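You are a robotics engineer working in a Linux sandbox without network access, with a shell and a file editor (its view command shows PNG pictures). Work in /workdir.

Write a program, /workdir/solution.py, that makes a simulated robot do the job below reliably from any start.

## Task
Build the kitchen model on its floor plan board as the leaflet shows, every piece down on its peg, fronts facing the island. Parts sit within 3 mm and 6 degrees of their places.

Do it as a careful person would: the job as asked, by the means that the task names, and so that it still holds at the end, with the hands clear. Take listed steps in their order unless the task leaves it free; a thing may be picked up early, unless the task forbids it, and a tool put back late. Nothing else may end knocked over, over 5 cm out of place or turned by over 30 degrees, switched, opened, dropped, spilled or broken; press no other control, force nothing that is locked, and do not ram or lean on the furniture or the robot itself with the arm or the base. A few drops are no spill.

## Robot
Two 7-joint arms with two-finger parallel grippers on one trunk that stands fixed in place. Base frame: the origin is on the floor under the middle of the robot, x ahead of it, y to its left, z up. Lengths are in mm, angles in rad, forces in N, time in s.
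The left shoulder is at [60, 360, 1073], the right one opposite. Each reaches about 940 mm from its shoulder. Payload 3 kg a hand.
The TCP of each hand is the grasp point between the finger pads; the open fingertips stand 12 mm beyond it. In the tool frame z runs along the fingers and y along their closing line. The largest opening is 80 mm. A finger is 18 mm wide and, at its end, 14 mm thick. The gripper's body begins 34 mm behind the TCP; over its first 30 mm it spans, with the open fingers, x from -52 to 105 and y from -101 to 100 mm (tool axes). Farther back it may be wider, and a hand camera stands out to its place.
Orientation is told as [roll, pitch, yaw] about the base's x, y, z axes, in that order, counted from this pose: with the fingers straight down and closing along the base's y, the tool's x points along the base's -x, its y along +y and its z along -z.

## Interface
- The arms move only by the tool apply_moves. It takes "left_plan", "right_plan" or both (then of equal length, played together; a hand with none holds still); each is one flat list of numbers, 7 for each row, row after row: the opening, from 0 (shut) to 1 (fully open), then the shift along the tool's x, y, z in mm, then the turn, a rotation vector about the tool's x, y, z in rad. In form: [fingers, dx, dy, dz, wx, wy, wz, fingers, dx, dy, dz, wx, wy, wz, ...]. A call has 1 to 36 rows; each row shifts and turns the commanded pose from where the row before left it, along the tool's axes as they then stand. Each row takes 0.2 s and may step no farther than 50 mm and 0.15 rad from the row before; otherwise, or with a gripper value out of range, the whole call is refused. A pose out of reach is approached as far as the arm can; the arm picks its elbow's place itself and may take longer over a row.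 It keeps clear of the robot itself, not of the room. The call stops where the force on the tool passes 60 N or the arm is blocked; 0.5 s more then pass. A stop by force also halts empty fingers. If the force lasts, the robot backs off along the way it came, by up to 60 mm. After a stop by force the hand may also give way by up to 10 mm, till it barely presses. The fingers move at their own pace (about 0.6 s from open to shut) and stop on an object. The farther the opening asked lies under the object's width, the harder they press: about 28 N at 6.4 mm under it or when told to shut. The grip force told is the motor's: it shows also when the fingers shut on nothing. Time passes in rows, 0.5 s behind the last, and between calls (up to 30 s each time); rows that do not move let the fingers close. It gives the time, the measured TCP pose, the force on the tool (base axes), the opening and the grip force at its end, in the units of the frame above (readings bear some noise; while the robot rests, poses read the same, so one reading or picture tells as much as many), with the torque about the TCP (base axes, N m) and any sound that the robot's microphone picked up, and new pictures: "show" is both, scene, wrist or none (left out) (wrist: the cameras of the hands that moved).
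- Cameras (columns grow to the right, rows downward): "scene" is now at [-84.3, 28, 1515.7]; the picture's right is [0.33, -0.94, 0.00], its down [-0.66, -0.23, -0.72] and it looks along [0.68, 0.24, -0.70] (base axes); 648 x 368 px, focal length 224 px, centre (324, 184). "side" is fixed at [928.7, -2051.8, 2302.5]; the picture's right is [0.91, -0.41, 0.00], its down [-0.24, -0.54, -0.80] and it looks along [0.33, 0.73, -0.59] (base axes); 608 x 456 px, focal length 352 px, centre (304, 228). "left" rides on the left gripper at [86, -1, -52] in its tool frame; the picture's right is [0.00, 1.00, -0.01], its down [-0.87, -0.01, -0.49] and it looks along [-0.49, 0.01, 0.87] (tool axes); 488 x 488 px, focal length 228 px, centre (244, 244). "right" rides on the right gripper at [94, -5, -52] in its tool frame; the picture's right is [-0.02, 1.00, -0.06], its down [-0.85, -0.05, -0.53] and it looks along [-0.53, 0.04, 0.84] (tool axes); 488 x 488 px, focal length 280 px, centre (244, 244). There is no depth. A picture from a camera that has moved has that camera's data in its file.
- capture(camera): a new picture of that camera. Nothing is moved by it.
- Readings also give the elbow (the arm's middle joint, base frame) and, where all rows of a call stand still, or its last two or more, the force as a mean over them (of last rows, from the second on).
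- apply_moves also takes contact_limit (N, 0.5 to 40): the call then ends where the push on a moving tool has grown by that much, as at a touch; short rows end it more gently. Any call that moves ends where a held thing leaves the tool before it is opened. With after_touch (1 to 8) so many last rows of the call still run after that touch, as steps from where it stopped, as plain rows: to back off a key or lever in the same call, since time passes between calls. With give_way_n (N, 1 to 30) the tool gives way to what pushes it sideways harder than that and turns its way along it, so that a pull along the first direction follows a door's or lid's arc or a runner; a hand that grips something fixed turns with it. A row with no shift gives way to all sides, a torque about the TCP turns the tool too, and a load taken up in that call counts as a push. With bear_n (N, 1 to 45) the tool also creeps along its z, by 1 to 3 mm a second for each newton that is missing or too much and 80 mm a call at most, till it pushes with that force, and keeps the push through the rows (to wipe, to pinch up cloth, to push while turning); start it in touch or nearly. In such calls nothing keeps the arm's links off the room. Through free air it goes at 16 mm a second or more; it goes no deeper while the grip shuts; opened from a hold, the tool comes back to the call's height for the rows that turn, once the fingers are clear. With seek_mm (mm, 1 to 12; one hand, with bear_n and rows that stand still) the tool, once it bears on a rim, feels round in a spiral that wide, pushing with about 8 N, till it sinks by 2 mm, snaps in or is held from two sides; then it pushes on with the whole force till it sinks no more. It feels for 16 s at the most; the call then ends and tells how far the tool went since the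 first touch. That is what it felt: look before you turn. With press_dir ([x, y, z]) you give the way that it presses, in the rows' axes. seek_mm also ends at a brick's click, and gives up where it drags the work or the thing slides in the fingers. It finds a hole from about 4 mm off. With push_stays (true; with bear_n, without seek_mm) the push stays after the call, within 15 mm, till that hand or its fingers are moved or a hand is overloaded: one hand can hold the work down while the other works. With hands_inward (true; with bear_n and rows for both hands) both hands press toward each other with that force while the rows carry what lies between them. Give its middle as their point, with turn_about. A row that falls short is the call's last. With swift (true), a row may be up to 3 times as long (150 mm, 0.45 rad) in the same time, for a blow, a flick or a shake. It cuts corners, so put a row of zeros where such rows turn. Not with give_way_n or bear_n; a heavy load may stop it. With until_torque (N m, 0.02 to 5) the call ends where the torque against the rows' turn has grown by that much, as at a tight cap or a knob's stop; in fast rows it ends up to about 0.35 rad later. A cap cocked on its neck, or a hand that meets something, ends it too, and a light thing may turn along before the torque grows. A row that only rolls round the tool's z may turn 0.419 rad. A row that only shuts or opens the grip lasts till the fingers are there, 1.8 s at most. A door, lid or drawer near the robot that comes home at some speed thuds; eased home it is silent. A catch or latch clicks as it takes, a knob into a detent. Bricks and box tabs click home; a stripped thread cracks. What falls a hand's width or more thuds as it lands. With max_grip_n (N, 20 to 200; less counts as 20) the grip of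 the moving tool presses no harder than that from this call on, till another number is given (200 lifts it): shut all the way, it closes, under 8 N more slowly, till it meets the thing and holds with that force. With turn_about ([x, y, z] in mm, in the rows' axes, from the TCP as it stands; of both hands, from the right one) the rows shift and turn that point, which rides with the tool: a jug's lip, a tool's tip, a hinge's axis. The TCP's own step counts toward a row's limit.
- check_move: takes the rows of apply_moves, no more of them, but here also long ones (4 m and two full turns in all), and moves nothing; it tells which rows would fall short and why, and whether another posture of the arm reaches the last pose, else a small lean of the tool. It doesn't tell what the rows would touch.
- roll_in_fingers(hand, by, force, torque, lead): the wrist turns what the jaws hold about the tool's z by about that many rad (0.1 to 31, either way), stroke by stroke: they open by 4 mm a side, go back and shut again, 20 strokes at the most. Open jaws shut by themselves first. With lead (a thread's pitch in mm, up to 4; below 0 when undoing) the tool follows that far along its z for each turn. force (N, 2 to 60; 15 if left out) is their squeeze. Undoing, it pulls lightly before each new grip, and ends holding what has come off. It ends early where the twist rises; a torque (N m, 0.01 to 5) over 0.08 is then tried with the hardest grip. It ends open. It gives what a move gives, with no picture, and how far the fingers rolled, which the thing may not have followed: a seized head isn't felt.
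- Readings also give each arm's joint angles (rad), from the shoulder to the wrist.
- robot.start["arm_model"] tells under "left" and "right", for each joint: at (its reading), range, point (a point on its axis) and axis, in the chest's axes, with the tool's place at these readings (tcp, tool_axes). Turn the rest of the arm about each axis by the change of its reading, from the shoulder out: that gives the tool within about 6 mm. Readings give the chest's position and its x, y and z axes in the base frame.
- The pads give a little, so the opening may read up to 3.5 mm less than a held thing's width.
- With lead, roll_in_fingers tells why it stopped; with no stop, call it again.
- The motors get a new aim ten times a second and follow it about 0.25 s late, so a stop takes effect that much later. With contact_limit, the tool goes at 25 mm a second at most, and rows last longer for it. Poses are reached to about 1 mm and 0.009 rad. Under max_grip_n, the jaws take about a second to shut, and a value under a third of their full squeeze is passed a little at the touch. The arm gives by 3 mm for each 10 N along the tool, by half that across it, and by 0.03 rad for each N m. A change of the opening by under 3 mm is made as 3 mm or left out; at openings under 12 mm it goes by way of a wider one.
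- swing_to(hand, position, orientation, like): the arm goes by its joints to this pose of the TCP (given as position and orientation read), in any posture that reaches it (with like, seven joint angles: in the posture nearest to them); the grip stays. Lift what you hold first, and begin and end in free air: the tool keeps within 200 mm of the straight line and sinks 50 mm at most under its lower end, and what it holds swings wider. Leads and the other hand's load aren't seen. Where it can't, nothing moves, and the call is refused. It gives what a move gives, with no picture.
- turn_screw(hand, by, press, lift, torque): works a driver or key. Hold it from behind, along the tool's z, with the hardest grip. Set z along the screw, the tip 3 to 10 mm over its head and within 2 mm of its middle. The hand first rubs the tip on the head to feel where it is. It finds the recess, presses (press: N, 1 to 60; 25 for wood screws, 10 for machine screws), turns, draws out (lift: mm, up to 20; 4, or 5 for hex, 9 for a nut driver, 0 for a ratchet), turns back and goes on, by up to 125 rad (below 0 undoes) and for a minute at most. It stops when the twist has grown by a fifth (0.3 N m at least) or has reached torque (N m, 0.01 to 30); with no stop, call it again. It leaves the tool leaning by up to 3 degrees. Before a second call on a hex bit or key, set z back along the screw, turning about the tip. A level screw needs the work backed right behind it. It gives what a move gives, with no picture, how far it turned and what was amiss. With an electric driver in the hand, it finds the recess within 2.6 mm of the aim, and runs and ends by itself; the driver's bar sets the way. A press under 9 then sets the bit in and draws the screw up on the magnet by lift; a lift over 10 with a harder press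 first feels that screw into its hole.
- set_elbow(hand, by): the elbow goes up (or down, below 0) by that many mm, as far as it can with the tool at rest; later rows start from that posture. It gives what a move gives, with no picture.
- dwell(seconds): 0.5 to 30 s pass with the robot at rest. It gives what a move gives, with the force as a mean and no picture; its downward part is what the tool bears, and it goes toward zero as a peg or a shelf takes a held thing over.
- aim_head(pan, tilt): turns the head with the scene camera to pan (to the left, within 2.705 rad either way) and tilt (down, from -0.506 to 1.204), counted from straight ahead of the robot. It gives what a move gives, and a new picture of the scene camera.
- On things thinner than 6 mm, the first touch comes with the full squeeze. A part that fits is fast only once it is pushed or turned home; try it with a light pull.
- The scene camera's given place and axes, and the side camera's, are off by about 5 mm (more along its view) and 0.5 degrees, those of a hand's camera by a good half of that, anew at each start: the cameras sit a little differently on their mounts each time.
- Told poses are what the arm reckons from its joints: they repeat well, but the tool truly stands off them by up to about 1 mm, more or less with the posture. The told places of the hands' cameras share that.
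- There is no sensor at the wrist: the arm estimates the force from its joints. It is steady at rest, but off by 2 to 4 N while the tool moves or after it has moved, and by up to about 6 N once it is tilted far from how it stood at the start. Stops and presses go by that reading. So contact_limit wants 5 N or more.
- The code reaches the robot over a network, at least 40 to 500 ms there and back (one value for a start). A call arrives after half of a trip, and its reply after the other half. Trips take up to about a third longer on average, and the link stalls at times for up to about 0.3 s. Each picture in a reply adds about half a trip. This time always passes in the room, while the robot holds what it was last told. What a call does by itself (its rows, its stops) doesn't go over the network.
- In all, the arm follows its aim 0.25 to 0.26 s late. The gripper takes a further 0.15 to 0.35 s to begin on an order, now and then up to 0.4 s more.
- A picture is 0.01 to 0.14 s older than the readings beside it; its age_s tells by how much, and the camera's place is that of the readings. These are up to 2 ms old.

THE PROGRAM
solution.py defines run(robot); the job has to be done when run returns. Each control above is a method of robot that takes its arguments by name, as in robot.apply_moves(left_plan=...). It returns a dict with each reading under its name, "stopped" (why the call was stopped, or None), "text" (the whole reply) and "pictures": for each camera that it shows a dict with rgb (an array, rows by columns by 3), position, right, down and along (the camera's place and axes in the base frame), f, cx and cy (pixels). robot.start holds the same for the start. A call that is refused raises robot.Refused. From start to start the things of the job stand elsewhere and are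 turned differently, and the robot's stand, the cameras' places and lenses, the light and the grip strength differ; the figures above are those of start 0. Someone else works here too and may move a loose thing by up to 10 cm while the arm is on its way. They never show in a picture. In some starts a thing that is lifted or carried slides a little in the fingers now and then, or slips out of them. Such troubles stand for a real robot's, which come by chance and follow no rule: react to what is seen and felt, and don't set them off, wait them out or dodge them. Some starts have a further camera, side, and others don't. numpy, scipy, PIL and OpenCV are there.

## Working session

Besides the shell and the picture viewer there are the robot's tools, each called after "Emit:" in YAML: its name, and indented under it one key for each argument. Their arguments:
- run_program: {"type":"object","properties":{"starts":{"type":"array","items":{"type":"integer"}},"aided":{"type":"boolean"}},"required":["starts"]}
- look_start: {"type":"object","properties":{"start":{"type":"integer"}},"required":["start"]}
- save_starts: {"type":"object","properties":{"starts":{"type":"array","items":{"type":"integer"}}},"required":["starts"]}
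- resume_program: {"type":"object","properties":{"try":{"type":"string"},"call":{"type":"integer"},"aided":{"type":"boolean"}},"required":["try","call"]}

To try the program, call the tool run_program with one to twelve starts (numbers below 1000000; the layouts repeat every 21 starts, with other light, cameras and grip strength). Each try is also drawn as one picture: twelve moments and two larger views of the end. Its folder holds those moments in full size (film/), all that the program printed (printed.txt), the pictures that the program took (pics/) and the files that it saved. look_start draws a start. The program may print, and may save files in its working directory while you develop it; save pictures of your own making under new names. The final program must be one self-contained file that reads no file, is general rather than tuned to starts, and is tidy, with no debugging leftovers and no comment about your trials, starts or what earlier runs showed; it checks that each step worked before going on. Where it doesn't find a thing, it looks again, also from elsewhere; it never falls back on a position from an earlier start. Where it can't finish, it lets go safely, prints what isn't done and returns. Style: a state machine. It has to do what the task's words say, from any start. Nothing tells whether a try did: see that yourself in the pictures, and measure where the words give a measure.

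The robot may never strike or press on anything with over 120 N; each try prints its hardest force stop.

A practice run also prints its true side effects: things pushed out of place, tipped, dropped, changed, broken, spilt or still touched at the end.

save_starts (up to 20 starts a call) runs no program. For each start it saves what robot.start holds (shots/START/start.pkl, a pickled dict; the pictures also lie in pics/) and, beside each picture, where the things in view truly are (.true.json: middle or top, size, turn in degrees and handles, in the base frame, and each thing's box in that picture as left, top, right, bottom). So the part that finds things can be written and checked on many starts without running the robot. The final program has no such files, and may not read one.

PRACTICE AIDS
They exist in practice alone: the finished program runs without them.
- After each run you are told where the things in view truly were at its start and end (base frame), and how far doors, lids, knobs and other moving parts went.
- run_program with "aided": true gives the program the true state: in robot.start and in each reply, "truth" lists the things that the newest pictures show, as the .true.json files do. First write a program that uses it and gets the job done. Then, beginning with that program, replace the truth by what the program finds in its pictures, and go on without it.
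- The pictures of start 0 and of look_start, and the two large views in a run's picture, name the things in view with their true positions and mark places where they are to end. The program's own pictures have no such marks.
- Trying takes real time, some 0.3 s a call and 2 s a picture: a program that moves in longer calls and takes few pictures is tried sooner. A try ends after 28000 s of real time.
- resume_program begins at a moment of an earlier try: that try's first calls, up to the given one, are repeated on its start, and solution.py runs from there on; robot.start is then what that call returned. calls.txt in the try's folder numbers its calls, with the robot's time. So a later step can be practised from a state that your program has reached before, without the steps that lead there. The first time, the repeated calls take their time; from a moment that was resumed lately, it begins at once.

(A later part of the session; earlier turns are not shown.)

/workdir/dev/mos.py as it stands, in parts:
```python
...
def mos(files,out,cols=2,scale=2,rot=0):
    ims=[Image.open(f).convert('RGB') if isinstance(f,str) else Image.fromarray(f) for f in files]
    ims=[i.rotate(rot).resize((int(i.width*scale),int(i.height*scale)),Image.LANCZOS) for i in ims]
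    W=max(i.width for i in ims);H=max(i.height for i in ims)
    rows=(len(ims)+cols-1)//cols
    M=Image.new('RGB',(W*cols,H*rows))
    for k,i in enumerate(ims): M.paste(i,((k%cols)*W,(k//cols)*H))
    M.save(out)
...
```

Emit:
run_program:
  starts: [111,112,113,114,115,116,117,118,119]

```text
start 111: the program ran to its end; ended at 1224 s after 722 calls; force stops 0; side effects: none; picture: runs/026_start111/film.png
truly, at the start (base frame, mm): floor plan board middle [520.0, 83.0, 746.0], turned -91.0 degrees; corner block middle [337.0, -279.0, 756.0], turned 14.0 degrees; narrow cabinet block middle [458.0, -167.0, 756.0], turned -177.0 degrees; drawer block middle [385.0, 554.0, 756.0], turned 70.0 degrees; dishwasher block middle [549.0, -289.0, 756.0], turned 48.0 degrees; sink block middle [361.0, 430.0, 756.0], turned 157.0 degrees; wide cabinet block middle [352.0, -114.0, 756.0], turned -13.0 degrees; microwave block middle [507.0, 529.0, 789.0], turned 171.0 degrees; fridge block middle [778.0, 289.0, 789.0], turned -96.0 degrees; oven block middle [349.0, 240.0, 789.0], turned -62.0 degrees; pantry block middle [502.0, 324.0, 789.0], turned -58.0 degrees; cupboard wall block middle [611.0, 471.0, 789.0], turned 45.0 degrees; island block middle [449.0, -295.0, 754.0], turned -24.0 degrees; model island slab middle [573.0, -121.0, 739.0], turned 152.0 degrees; hob block middle [363.0, -207.0, 736.0], turned 32.0 degrees; model bowl piece middle [598.0, -197.0, 739.0], turned -20.0 degrees
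truly, at the end (base frame, mm): floor plan board middle [520.0, 83.0, 746.0], turned -91.0 degrees; corner block middle [594.0, 194.0, 768.0], turned 89.0 degrees; narrow cabinet block middle [594.0, 156.0, 768.0], turned -91.0 degrees; drawer block middle [593.0, 121.0, 768.0], turned -91.0 degrees; dishwasher block middle [562.0, 196.0, 768.0], turned -1.0 degrees; sink block middle [523.0, 197.0, 768.0], turned -1.0 degrees; wide cabinet block middle [469.0, 198.0, 768.0], turned -1.0 degrees; microwave block middle [593.0, 90.0, 801.0], turned -91.0 degrees; fridge block middle [592.0, 46.0, 801.0], turned -91.0 degrees; oven block middle [591.0, -1.0, 801.0], turned -91.0 degrees; pantry block middle [590.0, -35.0, 801.0], turned -91.0 degrees; cupboard wall block middle [612.0, 159.0, 801.0], turned -91.0 degrees; island block middle [503.0, 71.0, 767.0], turned 89.0 degrees; model island slab middle [499.0, 72.0, 790.0], turned -91.0 degrees; hob block middle [514.0, 72.0, 799.0], turned 88.0 degrees; model bowl piece middle [486.0, 72.0, 802.0], turned -34.0 degrees
The model is built.

start 112: the program ran to its end; ended at 1309 s after 823 calls; force stops 0; side effects: none; picture: runs/026_start112/film.png
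truly, at the start (base frame, mm): floor plan board middle [672.0, 212.0, 757.0], turned 18.0 degrees; corner block middle [820.0, -75.0, 766.0], turned -27.0 degrees; narrow cabinet block middle [684.0, 402.0, 766.0], turned 59.0 degrees; drawer block middle [555.0, 38.0, 766.0], turned 43.0 degrees; dishwasher block middle [663.0, 510.0, 766.0], turned -161.0 degrees; sink block middle [513.0, 398.0, 766.0], turned -122.0 degrees; wide cabinet block middle [613.0, -160.0, 766.0], turned -80.0 degrees; microwave block middle [878.0, 594.0, 796.0], turned -91.0 degrees; fridge block middle [528.0, 478.0, 796.0], turned 87.0 degrees; oven block middle [901.0, 392.0, 796.0], turned -120.0 degrees; pantry block middle [564.0, 358.0, 796.0], turned 125.0 degrees; cupboard wall block middle [602.0, 524.0, 796.0], turned 100.0 degrees; island block middle [671.0, -41.0, 764.0], turned -110.0 degrees; model island slab middle [771.0, -5.0, 751.0], turned -81.0 degrees; hob block middle [614.0, -9.0, 747.0], turned 51.0 degrees; model bowl piece middle [529.0, -139.0, 750.0], turned 6.0 degrees
truly, at the end (base frame, mm): floor plan board middle [672.0, 212.0, 757.0], turned 18.0 degrees; corner block middle [553.0, 242.0, 777.0], turned 18.0 degrees; narrow cabinet block middle [586.0, 253.0, 777.0], turned 18.0 degrees; drawer block middle [617.0, 263.0, 777.0], turned 18.0 degrees; dishwasher block middle [561.0, 214.0, 777.0], turned 108.0 degrees; sink block middle [573.0, 179.0, 777.0], turned 108.0 degrees; wide cabinet block middle [588.0, 132.0, 777.0], turned 108.0 degrees; microwave block middle [644.0, 272.0, 808.0], turned 18.0 degrees; fridge block middle [682.0, 285.0, 808.0], turned 18.0 degrees; oven block middle [724.0, 299.0, 808.0], turned 18.0 degrees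; pantry block middle [752.0, 308.0, 808.0], turned 18.0 degrees; cupboard wall block middle [578.0, 268.0, 808.0], turned 18.0 degrees; island block middle [688.0, 200.0, 776.0], turned -162.0 degrees; model island slab middle [690.0, 196.0, 798.0], turned 18.0 degrees; hob block middle [686.0, 209.0, 805.0], turned 18.0 degrees; model bowl piece middle [694.0, 184.0, 808.0], turned -172.0 degrees
carry: the left arm was stopped (stopped in row 5 (left hand): the held thing left the tool; the commanded pose is now the measured one)
grasp: the wide cabinet isn't at the fingers
carry: the left arm was stopped (stopped in row 8 (left hand): the held thing left the tool; the commanded pose is now the measured one)
The model is built.

start 113: the program ran to its end; ended at 1896 s after 1075 calls; force stops 0; side effects: none; picture: runs/026_start113/film.png
truly, at the start (base frame, mm): floor plan board middle [687.0, 196.0, 754.0], turned 12.0 degrees; corner block middle [642.0, 569.0, 764.0], turned 110.0 degrees; narrow cabinet block middle [570.0, -218.0, 764.0], turned -162.0 degrees; drawer block middle [853.0, -59.0, 764.0], turned -58.0 degrees; dishwasher block middle [712.0, 428.0, 764.0], turned -64.0 degrees; sink block middle [658.0, 484.0, 764.0], turned -141.0 degrees; wide cabinet block middle [610.0, -141.0, 764.0], turned 55.0 degrees; microwave block middle [614.0, 339.0, 795.0], turned -169.0 degrees; fridge block middle [562.0, 518.0, 795.0], turned 26.0 degrees; oven block middle [571.0, 410.0, 795.0], turned 43.0 degrees; pantry block middle [604.0, 634.0, 795.0], turned -72.0 degrees; cupboard wall block middle [904.0, 467.0, 757.0], turned 0.0 degrees; island block middle [679.0, -170.0, 762.0], turned 55.0 degrees; model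 island slab middle [756.0, -28.0, 748.0], turned -93.0 degrees; hob block middle [840.0, -134.0, 745.0], turned -15.0 degrees; model bowl piece middle [788.0, -98.0, 748.0], turned 165.0 degrees
truly, at the end (base frame, mm): floor plan board middle [688.0, 195.0, 754.0], turned 13.0 degrees; corner block middle [568.0, 239.0, 776.0], turned 14.0 degrees; narrow cabinet block middle [604.0, 247.0, 776.0], turned 13.0 degrees; drawer block middle [637.0, 255.0, 776.0], turned 13.0 degrees; dishwasher block middle [574.0, 209.0, 776.0], turned 103.0 degrees; sink block middle [582.0, 172.0, 776.0], turned 103.0 degrees; wide cabinet block middle [593.0, 122.0, 776.0], turned 103.0 degrees; microwave block middle [665.0, 261.0, 807.0], turned 13.0 degrees; fridge block middle [707.0, 271.0, 807.0], turned 13.0 degrees; oven block middle [751.0, 281.0, 807.0], turned 13.0 degrees; pantry block middle [782.0, 287.0, 807.0], turned 12.0 degrees; cupboard wall block middle [597.0, 264.0, 807.0], turned 13.0 degrees; island block middle [704.0, 182.0, 774.0], turned 13.0 degrees; model island slab middle [705.0, 177.0, 797.0], turned 13.0 degrees; hob block middle [703.0, 191.0, 805.0], turned -167.0 degrees; model bowl piece middle [708.0, 165.0, 808.0], turned 175.0 degrees
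grasp: the left arm was stopped (stopped in row 5 (left hand): the held thing left the tool; the commanded pose is now the measured one)
carry: the left arm was stopped (stopped in row 18 (left hand): the force on the tool changed by as much as was asked; the commanded pose now lies on the row's line, as far along as the tool got)
carry: the left arm has no clear way
carry: the left arm was stopped (stopped in row 19 (left hand): the held thing left the tool; the commanded pose is now the measured one)
grasp: the hob isn't at the fingers
The model is built.

start 114: the program ran to its end; ended at 1381 s after 769 calls; force stops 0; side effects: none; picture: runs/026_start114/film.png
truly, at the start (base frame, mm): floor plan board middle [508.0, 50.0, 759.0], turned -84.0 degrees; corner block middle [340.0, 115.0, 768.0], turned 18.0 degrees; narrow cabinet block middle [358.0, 388.0, 768.0], turned 16.0 degrees; drawer block middle [325.0, -159.0, 768.0], turned 105.0 degrees; dishwasher block middle [561.0, -147.0, 768.0], turned 114.0 degrees; sink block middle [500.0, -153.0, 768.0], turned 20.0 degrees; wide cabinet block middle [571.0, -257.0, 768.0], turned 55.0 degrees; microwave block middle [331.0, 189.0, 802.0], turned 10.0 degrees; fridge block middle [651.0, 439.0, 802.0], turned 20.0 degrees; oven block middle [342.0, 467.0, 802.0], turned -170.0 degrees; pantry block middle [451.0, 403.0, 802.0], turned 168.0 degrees; cupboard wall block middle [513.0, 306.0, 802.0], turned -12.0 degrees; island block middle [353.0, -281.0, 767.0], turned -63.0 degrees; model island slab middle [448.0, -248.0, 752.0], turned -2.0 degrees; hob block middle [554.0, -372.0, 748.0], turned -145.0 degrees; model bowl piece middle [662.0, 50.0, 752.0], turned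 -156.0 degrees
truly, at the end (base frame, mm): floor plan board middle [508.0, 50.0, 759.0], turned -84.0 degrees; corner block middle [569.0, 172.0, 781.0], turned -84.0 degrees; narrow cabinet block middle [573.0, 133.0, 781.0], turned -84.0 degrees; drawer block middle [576.0, 98.0, 781.0], turned -84.0 degrees; dishwasher block middle [536.0, 169.0, 781.0], turned 6.0 degrees; sink block middle [496.0, 165.0, 781.0], turned 6.0 degrees; wide cabinet block middle [442.0, 160.0, 781.0], turned 6.0 degrees; microwave block middle [580.0, 67.0, 815.0], turned -84.0 degrees; fridge block middle [585.0, 21.0, 815.0], turned -84.0 degrees; oven block middle [590.0, -26.0, 815.0], turned -84.0 degrees; pantry block middle [593.0, -60.0, 815.0], turned -84.0 degrees; cupboard wall block middle [591.0, 138.0, 815.0], turned -84.0 degrees; island block middle [492.0, 36.0, 780.0], turned 96.0 degrees; model island slab middle [487.0, 35.0, 804.0], turned -84.0 degrees; hob block middle [503.0, 37.0, 812.0], turned 96.0 degrees; model bowl piece middle [474.0, 34.0, 815.0], turned 164.0 degrees
The model is built.

start 115: the program ran to its end; ended at 1887 s after 1034 calls; force stops 0; side effects: none; picture: runs/026_start115/film.png
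truly, at the start (base frame, mm): floor plan board middle [583.0, 103.0, 759.0], turned -84.0 degrees; corner block middle [519.0, 461.0, 767.0], turned 105.0 degrees; narrow cabinet block middle [417.0, 90.0, 767.0], turned -109.0 degrees; drawer block middle [424.0, 453.0, 767.0], turned -144.0 degrees; dishwasher block middle [461.0, -177.0, 767.0], turned 179.0 degrees; sink block middle [425.0, -254.0, 767.0], turned -99.0 degrees; wide cabinet block middle [428.0, -30.0, 767.0], turned 100.0 degrees; microwave block middle [746.0, 260.0, 796.0], turned 95.0 degrees; fridge block middle [761.0, 353.0, 796.0], turned 85.0 degrees; oven block middle [518.0, 318.0, 796.0], turned 72.0 degrees; pantry block middle [395.0, 215.0, 796.0], turned 69.0 degrees; cupboard wall block middle [399.0, 529.0, 796.0], turned 147.0 degrees; island block middle [565.0, -233.0, 766.0], turned 35.0 degrees; model island slab middle [396.0, -167.0, 753.0], turned 87.0 degrees; hob block middle [533.0, -85.0, 750.0], turned 154.0 degrees; model stool piece middle [605.0, -317.0, 763.0], turned 173.0 degrees
truly, at the end (base frame, mm): floor plan board middle [582.0, 104.0, 759.0], turned -84.0 degrees; corner block middle [635.0, 210.0, 778.0], turned 97.0 degrees; narrow cabinet block middle [639.0, 177.0, 778.0], turned -84.0 degrees; drawer block middle [642.0, 146.0, 778.0], turned -84.0 degrees; dishwasher block middle [606.0, 207.0, 778.0], turned 6.0 degrees; sink block middle [571.0, 203.0, 778.0], turned 6.0 degrees; wide cabinet block middle [525.0, 198.0, 778.0], turned 6.0 degrees; microwave block middle [645.0, 118.0, 807.0], turned -84.0 degrees; fridge block middle [650.0, 79.0, 807.0], turned -84.0 degrees; oven block middle [654.0, 38.0, 807.0], turned -84.0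 degrees; pantry block middle [658.0, 9.0, 807.0], turned -83.0 degrees; cupboard wall block middle [654.0, 181.0, 807.0], turned -83.0 degrees; island block middle [569.0, 91.0, 777.0], turned 96.0 degrees; model island slab middle [565.0, 90.0, 798.0], turned -84.0 degrees; hob block middle [579.0, 91.0, 805.0], turned 97.0 degrees; model bowl piece middle [554.0, 88.0, 808.0], turned -164.0 degrees
carry: the right arm was stopped (stopped in row 4 (right hand): the held thing left the tool; the commanded pose is now the measured one)
carry: the right arm was stopped (stopped in row 9 (right hand): the held thing left the tool; the commanded pose is now the measured one)
grasp: the right arm has no clear way
carry: the left arm was stopped (stopped in row 12 (left hand): the held thing left the tool; the commanded pose is now the measured one)
grasp: the right stool isn't at the fingers
The model is built.

start 116: the program ran to its end; ended at 1422 s after 888 calls; force stops 0; side effects: none; picture: runs/026_start116/film.png
truly, at the start (base frame, mm): floor plan board middle [511.0, 112.0, 756.0], turned -87.0 degrees; corner block middle [322.0, -218.0, 765.0], turned -36.0 degrees; narrow cabinet block middle [331.0, 214.0, 765.0], turned -93.0 degrees; drawer block middle [496.0, 370.0, 765.0], turned -81.0 degrees; dishwasher block middle [555.0, 546.0, 765.0], turned -94.0 degrees; sink block middle [627.0, -170.0, 765.0], turned -72.0 degrees; wide cabinet block middle [349.0, -155.0, 765.0], turned -15.0 degrees; microwave block middle [347.0, 4.0, 798.0], turned 128.0 degrees; fridge block middle [695.0, 510.0, 798.0], turned -70.0 degrees; oven block middle [487.0, 453.0, 798.0], turned -140.0 degrees; pantry block middle [423.0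, 291.0, 798.0], turned 21.0 degrees; cupboard wall block middle [734.0, 311.0, 798.0], turned -149.0 degrees; island block middle [482.0, -106.0, 764.0], turned 131.0 degrees; model island slab middle [750.0, 190.0, 749.0], turned 175.0 degrees; hob block middle [488.0, -216.0, 745.0], turned -22.0 degrees; model bowl piece middle [391.0, -112.0, 749.0], turned -22.0 degrees
truly, at the end (base frame, mm): floor plan board middle [511.0, 112.0, 756.0], turned -87.0 degrees; corner block middle [578.0, 230.0, 778.0], turned 93.0 degrees; narrow cabinet block middle [581.0, 191.0, 778.0], turned -87.0 degrees; drawer block middle [582.0, 155.0, 778.0], turned -87.0 degrees; dishwasher block middle [546.0, 229.0, 778.0], turned 3.0 degrees; sink block middle [505.0, 227.0, 778.0], turned 3.0 degrees; wide cabinet block middle [452.0, 224.0, 778.0], turned 3.0 degrees; microwave block middle [583.0, 125.0, 811.0], turned -87.0 degrees; fridge block middle [586.0, 80.0, 811.0], turned -87.0 degrees; oven block middle [589.0, 32.0, 811.0], turned -87.0 degrees; pantry block middle [590.0, 0.0, 811.0], turned -87.0 degrees; cupboard wall block middle [598.0, 196.0, 811.0], turned -87.0 degrees; island block middle [495.0, 99.0, 776.0], turned -87.0 degrees; model island slab middle [491.0, 98.0, 800.0], turned -87.0 degrees; hob block middle [507.0, 99.0, 809.0], turned 93.0 degrees; model bowl piece middle [478.0, 97.0, 812.0], turned 73.0 degrees
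carry: the left arm was stopped (stopped in row 20 (left hand): the held thing left the tool; the commanded pose is now the measured one)
carry: the right arm was stopped (stopped in row 4 (right hand): the held thing left the tool; the commanded pose is now the measured one)
carry: the left arm was stopped (stopped in row 6 (left hand): the held thing left the tool; the commanded pose is now the measured one)
carry: the left arm was stopped (stopped in row 5 (left hand): the held thing left the tool; the commanded pose is now the measured one)
The model is built.

start 117: the program ran to its end; ended at 1336 s after 718 calls; force stops 0; side effects: none; picture: runs/026_start117/film.png
truly, at the start (base frame, mm): floor plan board middle [488.0, 100.0, 755.0], turned -82.0 degrees; corner block middle [481.0, 315.0, 764.0], turned 148.0 degrees; narrow cabinet block middle [448.0, -328.0, 764.0], turned -87.0 degrees; drawer block middle [398.0, 392.0, 764.0], turned 32.0 degrees; dishwasher block middle [452.0, -248.0, 764.0], turned -21.0 degrees; sink block middle [283.0, 263.0, 764.0], turned 179.0 degrees; wide cabinet block middle [347.0, -40.0, 764.0], turned -81.0 degrees; microwave block middle [690.0, 296.0, 798.0], turned -141.0 degrees; fridge block middle [534.0, 430.0, 798.0], turned 1.0 degrees; oven block middle [288.0, 379.0, 798.0], turned -135.0 degrees; pantry block middle [364.0, 331.0, 798.0], turned 34.0 degrees; cupboard wall block middle [657.0, 194.0, 798.0], turned -30.0 degrees; island block middle [295.0, 94.0, 763.0], turned -134.0 degrees; model island slab middle [526.0, -175.0, 748.0], turned 115.0 degrees; hob block middle [507.0, -284.0, 744.0], turned -82.0 degrees; model stool piece middle [602.0, -161.0,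 760.0], turned 170.0 degrees
truly, at the end (base frame, mm): floor plan board middle [488.0, 100.0, 755.0], turned -82.0 degrees; corner block middle [544.0, 224.0, 777.0], turned 98.0 degrees; narrow cabinet block middle [550.0, 186.0, 777.0], turned -82.0 degrees; drawer block middle [555.0, 151.0, 777.0], turned -82.0 degrees; dishwasher block middle [511.0, 221.0, 777.0], turned 9.0 degrees; sink block middle [471.0, 215.0, 777.0], turned 8.0 degrees; wide cabinet block middle [417.0, 207.0, 777.0], turned 9.0 degrees; microwave block middle [559.0, 119.0, 811.0], turned -82.0 degrees; fridge block middle [566.0, 74.0, 811.0], turned -82.0 degrees; oven block middle [573.0, 27.0, 811.0], turned -82.0 degrees; pantry block middle [578.0, -7.0, 811.0], turned -81.0 degrees; cupboard wall block middle [567.0, 192.0, 811.0], turned -82.0 degrees; island block middle [473.0, 85.0, 776.0], turned 98.0 degrees; model island slab middle [468.0, 84.0, 800.0], turned -82.0 degrees; hob block middle [484.0, 86.0, 808.0], turned -81.0 degrees; model bowl piece middle [455.0, 82.0, 811.0], turned 65.0 degrees
The model is built.

start 118: the program ran to its end; ended at 1575 s after 882 calls; force stops 0; side effects: none; picture: runs/026_start118/film.png
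truly, at the start (base frame, mm): floor plan board middle [549.0, 107.0, 759.0], turned 153.0 degrees; corner block middle [440.0, 517.0, 767.0], turned 112.0 degrees; narrow cabinet block middle [496.0, -252.0, 767.0], turned -16.0 degrees; drawer block middle [384.0, -231.0, 767.0], turned 26.0 degrees; dishwasher block middle [653.0, 430.0, 767.0], turned -126.0 degrees; sink block middle [355.0, 412.0, 767.0], turned -103.0 degrees; wide cabinet block middle [420.0, -164.0, 767.0], turned -127.0 degrees; microwave block middle [350.0, 138.0, 797.0], turned 5.0 degrees; fridge block middle [382.0, 253.0, 797.0], turned -159.0 degrees; oven block middle [370.0, 350.0, 797.0], turned -156.0 degrees; pantry block middle [436.0, 442.0, 797.0], turned -55.0 degrees; cupboard wall block middle [638.0, 339.0, 762.0], turned -172.0 degrees; island block middle [600.0, -268.0, 766.0], turned 108.0 degrees; model island slab middle [559.0, -122.0, 753.0], turned -80.0 degrees; hob block middle [636.0, -126.0, 750.0], turned -82.0 degrees; model bowl piece middle [436.0, -211.0, 752.0], turned -158.0 degrees
truly, at the end (base frame, mm): floor plan board middle [549.0, 107.0, 759.0], turned 153.0 degrees; corner block middle [610.0, 4.0, 779.0], turned -27.0 degrees; narrow cabinet block middle [579.0, 19.0, 779.0], turned 153.0 degrees; drawer block middle [552.0, 34.0, 779.0], turned 153.0 degrees; dishwasher block middle [624.0, 30.0, 779.0], turned -117.0 degrees; sink block middle [639.0, 62.0, 779.0], turned -117.0 degrees; wide cabinet block middle [661.0, 104.0, 779.0], turned -117.0 degrees; microwave block middle [526.0, 46.0, 808.0], turned 153.0 degrees; fridge block middle [491.0, 64.0, 808.0], turned 153.0 degrees; oven block middle [453.0, 83.0, 808.0],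 turned 153.0 degrees; pantry block middle [427.0, 97.0, 808.0], turned 154.0 degrees; cupboard wall block middle [575.0, 4.0, 808.0], turned 153.0 degrees; island block middle [546.0, 126.0, 777.0], turned -27.0 degrees; model island slab middle [548.0, 130.0, 798.0], turned 153.0 degrees; hob block middle [542.0, 117.0, 806.0], turned -27.0 degrees; model bowl piece middle [554.0, 141.0, 809.0], turned -155.0 degrees
search: the left arm was stopped (stopped in row 5 (left hand): the arm was blocked; the commanded pose is now the measured one)
The model is built.

start 119: the program ran to its end; ended at 1456 s after 840 calls; force stops 0; side effects: none; picture: runs/026_start119/film.png
truly, at the start (base frame, mm): floor plan board middle [725.0, 147.0, 745.0], turned -84.0 degrees; corner block middle [706.0, 552.0, 754.0], turned -162.0 degrees; narrow cabinet block middle [794.0, -198.0, 754.0], turned 9.0 degrees; drawer block middle [570.0, 313.0, 754.0], turned -93.0 degrees; dishwasher block middle [732.0, 344.0, 754.0], turned -43.0 degrees; sink block middle [570.0, 146.0, 754.0], turned 81.0 degrees; wide cabinet block middle [669.0, -98.0, 754.0], turned -59.0 degrees; microwave block middle [921.0, 148.0, 786.0], turned -121.0 degrees; fridge block middle [609.0, 390.0, 786.0], turned 64.0 degrees; oven block middle [602.0, 523.0, 786.0], turned -164.0 degrees; pantry block middle [945.0, 249.0, 786.0], turned -2.0 degrees; cupboard wall block middle [815.0, 452.0, 745.0], turned -172.0 degrees; island block middle [583.0, -147.0, 753.0], turned 131.0 degrees; model island slab middle [727.0, -211.0, 738.0], turned 82.0 degrees; hob block middle [606.0, -268.0, 735.0], turned -104.0 degrees; model bowl piece middle [680.0, -156.0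, 738.0], turned -139.0 degrees
truly, at the end (base frame, mm): floor plan board middle [725.0, 147.0, 745.0], turned -84.0 degrees; corner block middle [784.0, 264.0, 767.0], turned 96.0 degrees; narrow cabinet block middle [788.0, 226.0, 767.0], turned -84.0 degrees; drawer block middle [792.0, 193.0, 767.0], turned -83.0 degrees; dishwasher block middle [752.0, 261.0, 767.0], turned 6.0 degrees; sink block middle [713.0, 257.0, 767.0], turned 6.0 degrees; wide cabinet block middle [662.0, 252.0, 767.0], turned 7.0 degrees; microwave block middle [795.0, 163.0, 799.0], turned -84.0 degrees; fridge block middle [800.0, 120.0, 799.0], turned -84.0 degrees; oven block middle [805.0, 74.0, 799.0], turned -84.0 degrees; pantry block middle [808.0, 42.0, 799.0], turned -84.0 degrees; cupboard wall block middle [804.0, 232.0, 799.0], turned -84.0 degrees; island block middle [711.0, 132.0, 765.0], turned -84.0 degrees; model island slab middle [706.0, 131.0, 788.0], turned -84.0 degrees; hob block middle [722.0, 132.0, 796.0], turned -83.0 degrees; model bowl piece middle [694.0, 130.0, 799.0], turned -71.0 degrees
The model is built.
```

```bash
cd /workdir; ls runs | tail -15; ls runs/026_start111; md5sum solution.py dev/final.py
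```

```text
025_start84
025_start85
025_start86
025_start87
025_start88
025_start89
026_start111
026_start112
026_start113
026_start114
026_start115
026_start116
026_start117
026_start118
026_start119
calls.txt
film
film.png
pics
printed.txt
solution.py
141b71e12255f61cdf34a81e896e0bab  solution.py
141b71e12255f61cdf34a81e896e0bab  dev/final.py
```

View /workdir/runs/026_start111/film.png

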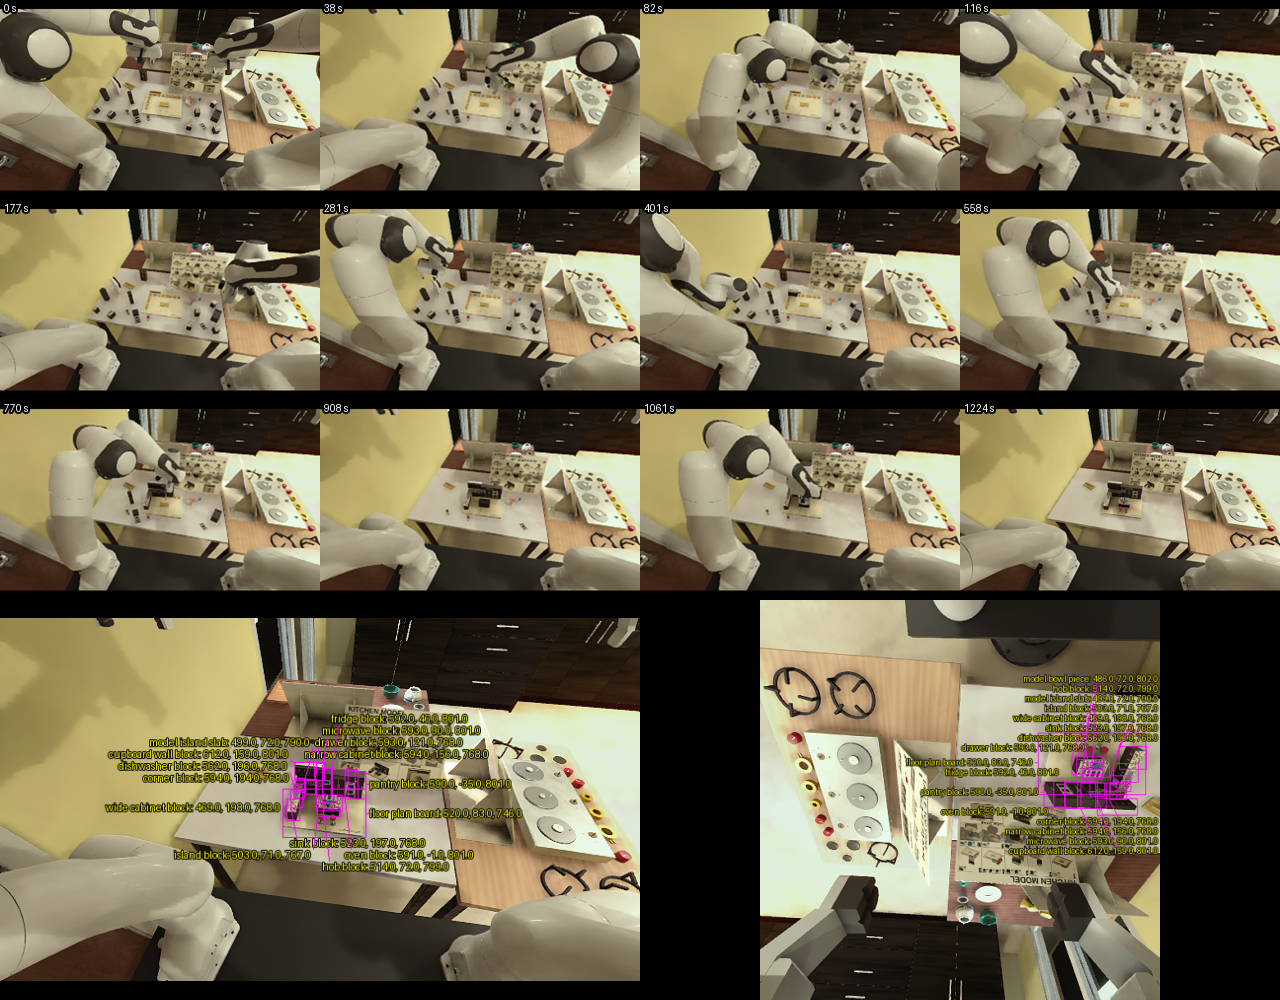

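```bash
cd /workdir; ls runs/026_start111/film; ls runs/026_start111/pics | tail -8; cat runs/026_start111/printed.txt | tail -20; cat dev/mos.py
```

```text
00_0s.png
01_38s.png
02_82s.png
03_116s.png
04_177s.png
05_281s.png
06_401s.png
07_558s.png
08_770s.png
09_908s.png
10_1061s.png
11_1224s.png
750_right.json
750_right.png
760_left.json
760_left.png
766_left.json
766_left.png
769_left.json
769_left.png
The model is built.
import sys,numpy as np
from PIL import Image
def mos(files,out,cols=2,scale=2,rot=0):
    ims=[Image.open(f).convert('RGB') if isinstance(f,str) else Image.fromarray(f) for f in files]
    ims=[i.rotate(rot).resize((int(i.width*scale),int(i.height*scale)),Image.LANCZOS) for i in ims]
    W=max(i.width for i in ims);H=max(i.height for i in ims)
    rows=(len(ims)+cols-1)//cols
    M=Image.new('RGB',(W*cols,H*rows))
    for k,i in enumerate(ims): M.paste(i,((k%cols)*W,(k//cols)*H))
    M.save(out)
if __name__=='__main__':
    mos(sys.argv[5:],sys.argv[1],int(sys.argv[2]),float(sys.argv[3]),int(sys.argv[4]))
```

```bash
cd /workdir/dev; cat > ends.py <<'E'
import sys,glob,os
from mos import mos
run=sys.argv[1]; k=int(sys.argv[2]) if len(sys.argv)>2 else 1
fs=[]
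for d in sorted(glob.glob(f'../runs/{run}_start*'),key=lambda d:int(d.split('start')[1])):
    p=sorted(glob.glob(d+'/pics/*.png'),key=lambda f:int(os.path.basename(f).split('_')[0]))
    fs.append(p[-k]); print(p[-k])
mos(fs,f'/tmp/ends_{run}_{k}.png',3,1.15,180)
E
python3 ends.py 026 1; python3 ends.py 026 2 >/dev/null
```

```text
../runs/026_start111/pics/769_left.png
../runs/026_start112/pics/878_left.png
../runs/026_start113/pics/1138_right.png
../runs/026_start114/pics/822_left.png
../runs/026_start115/pics/1096_left.png
../runs/026_start116/pics/941_left.png
../runs/026_start117/pics/771_left.png
../runs/026_start118/pics/938_right.png
../runs/026_start119/pics/895_left.png
```

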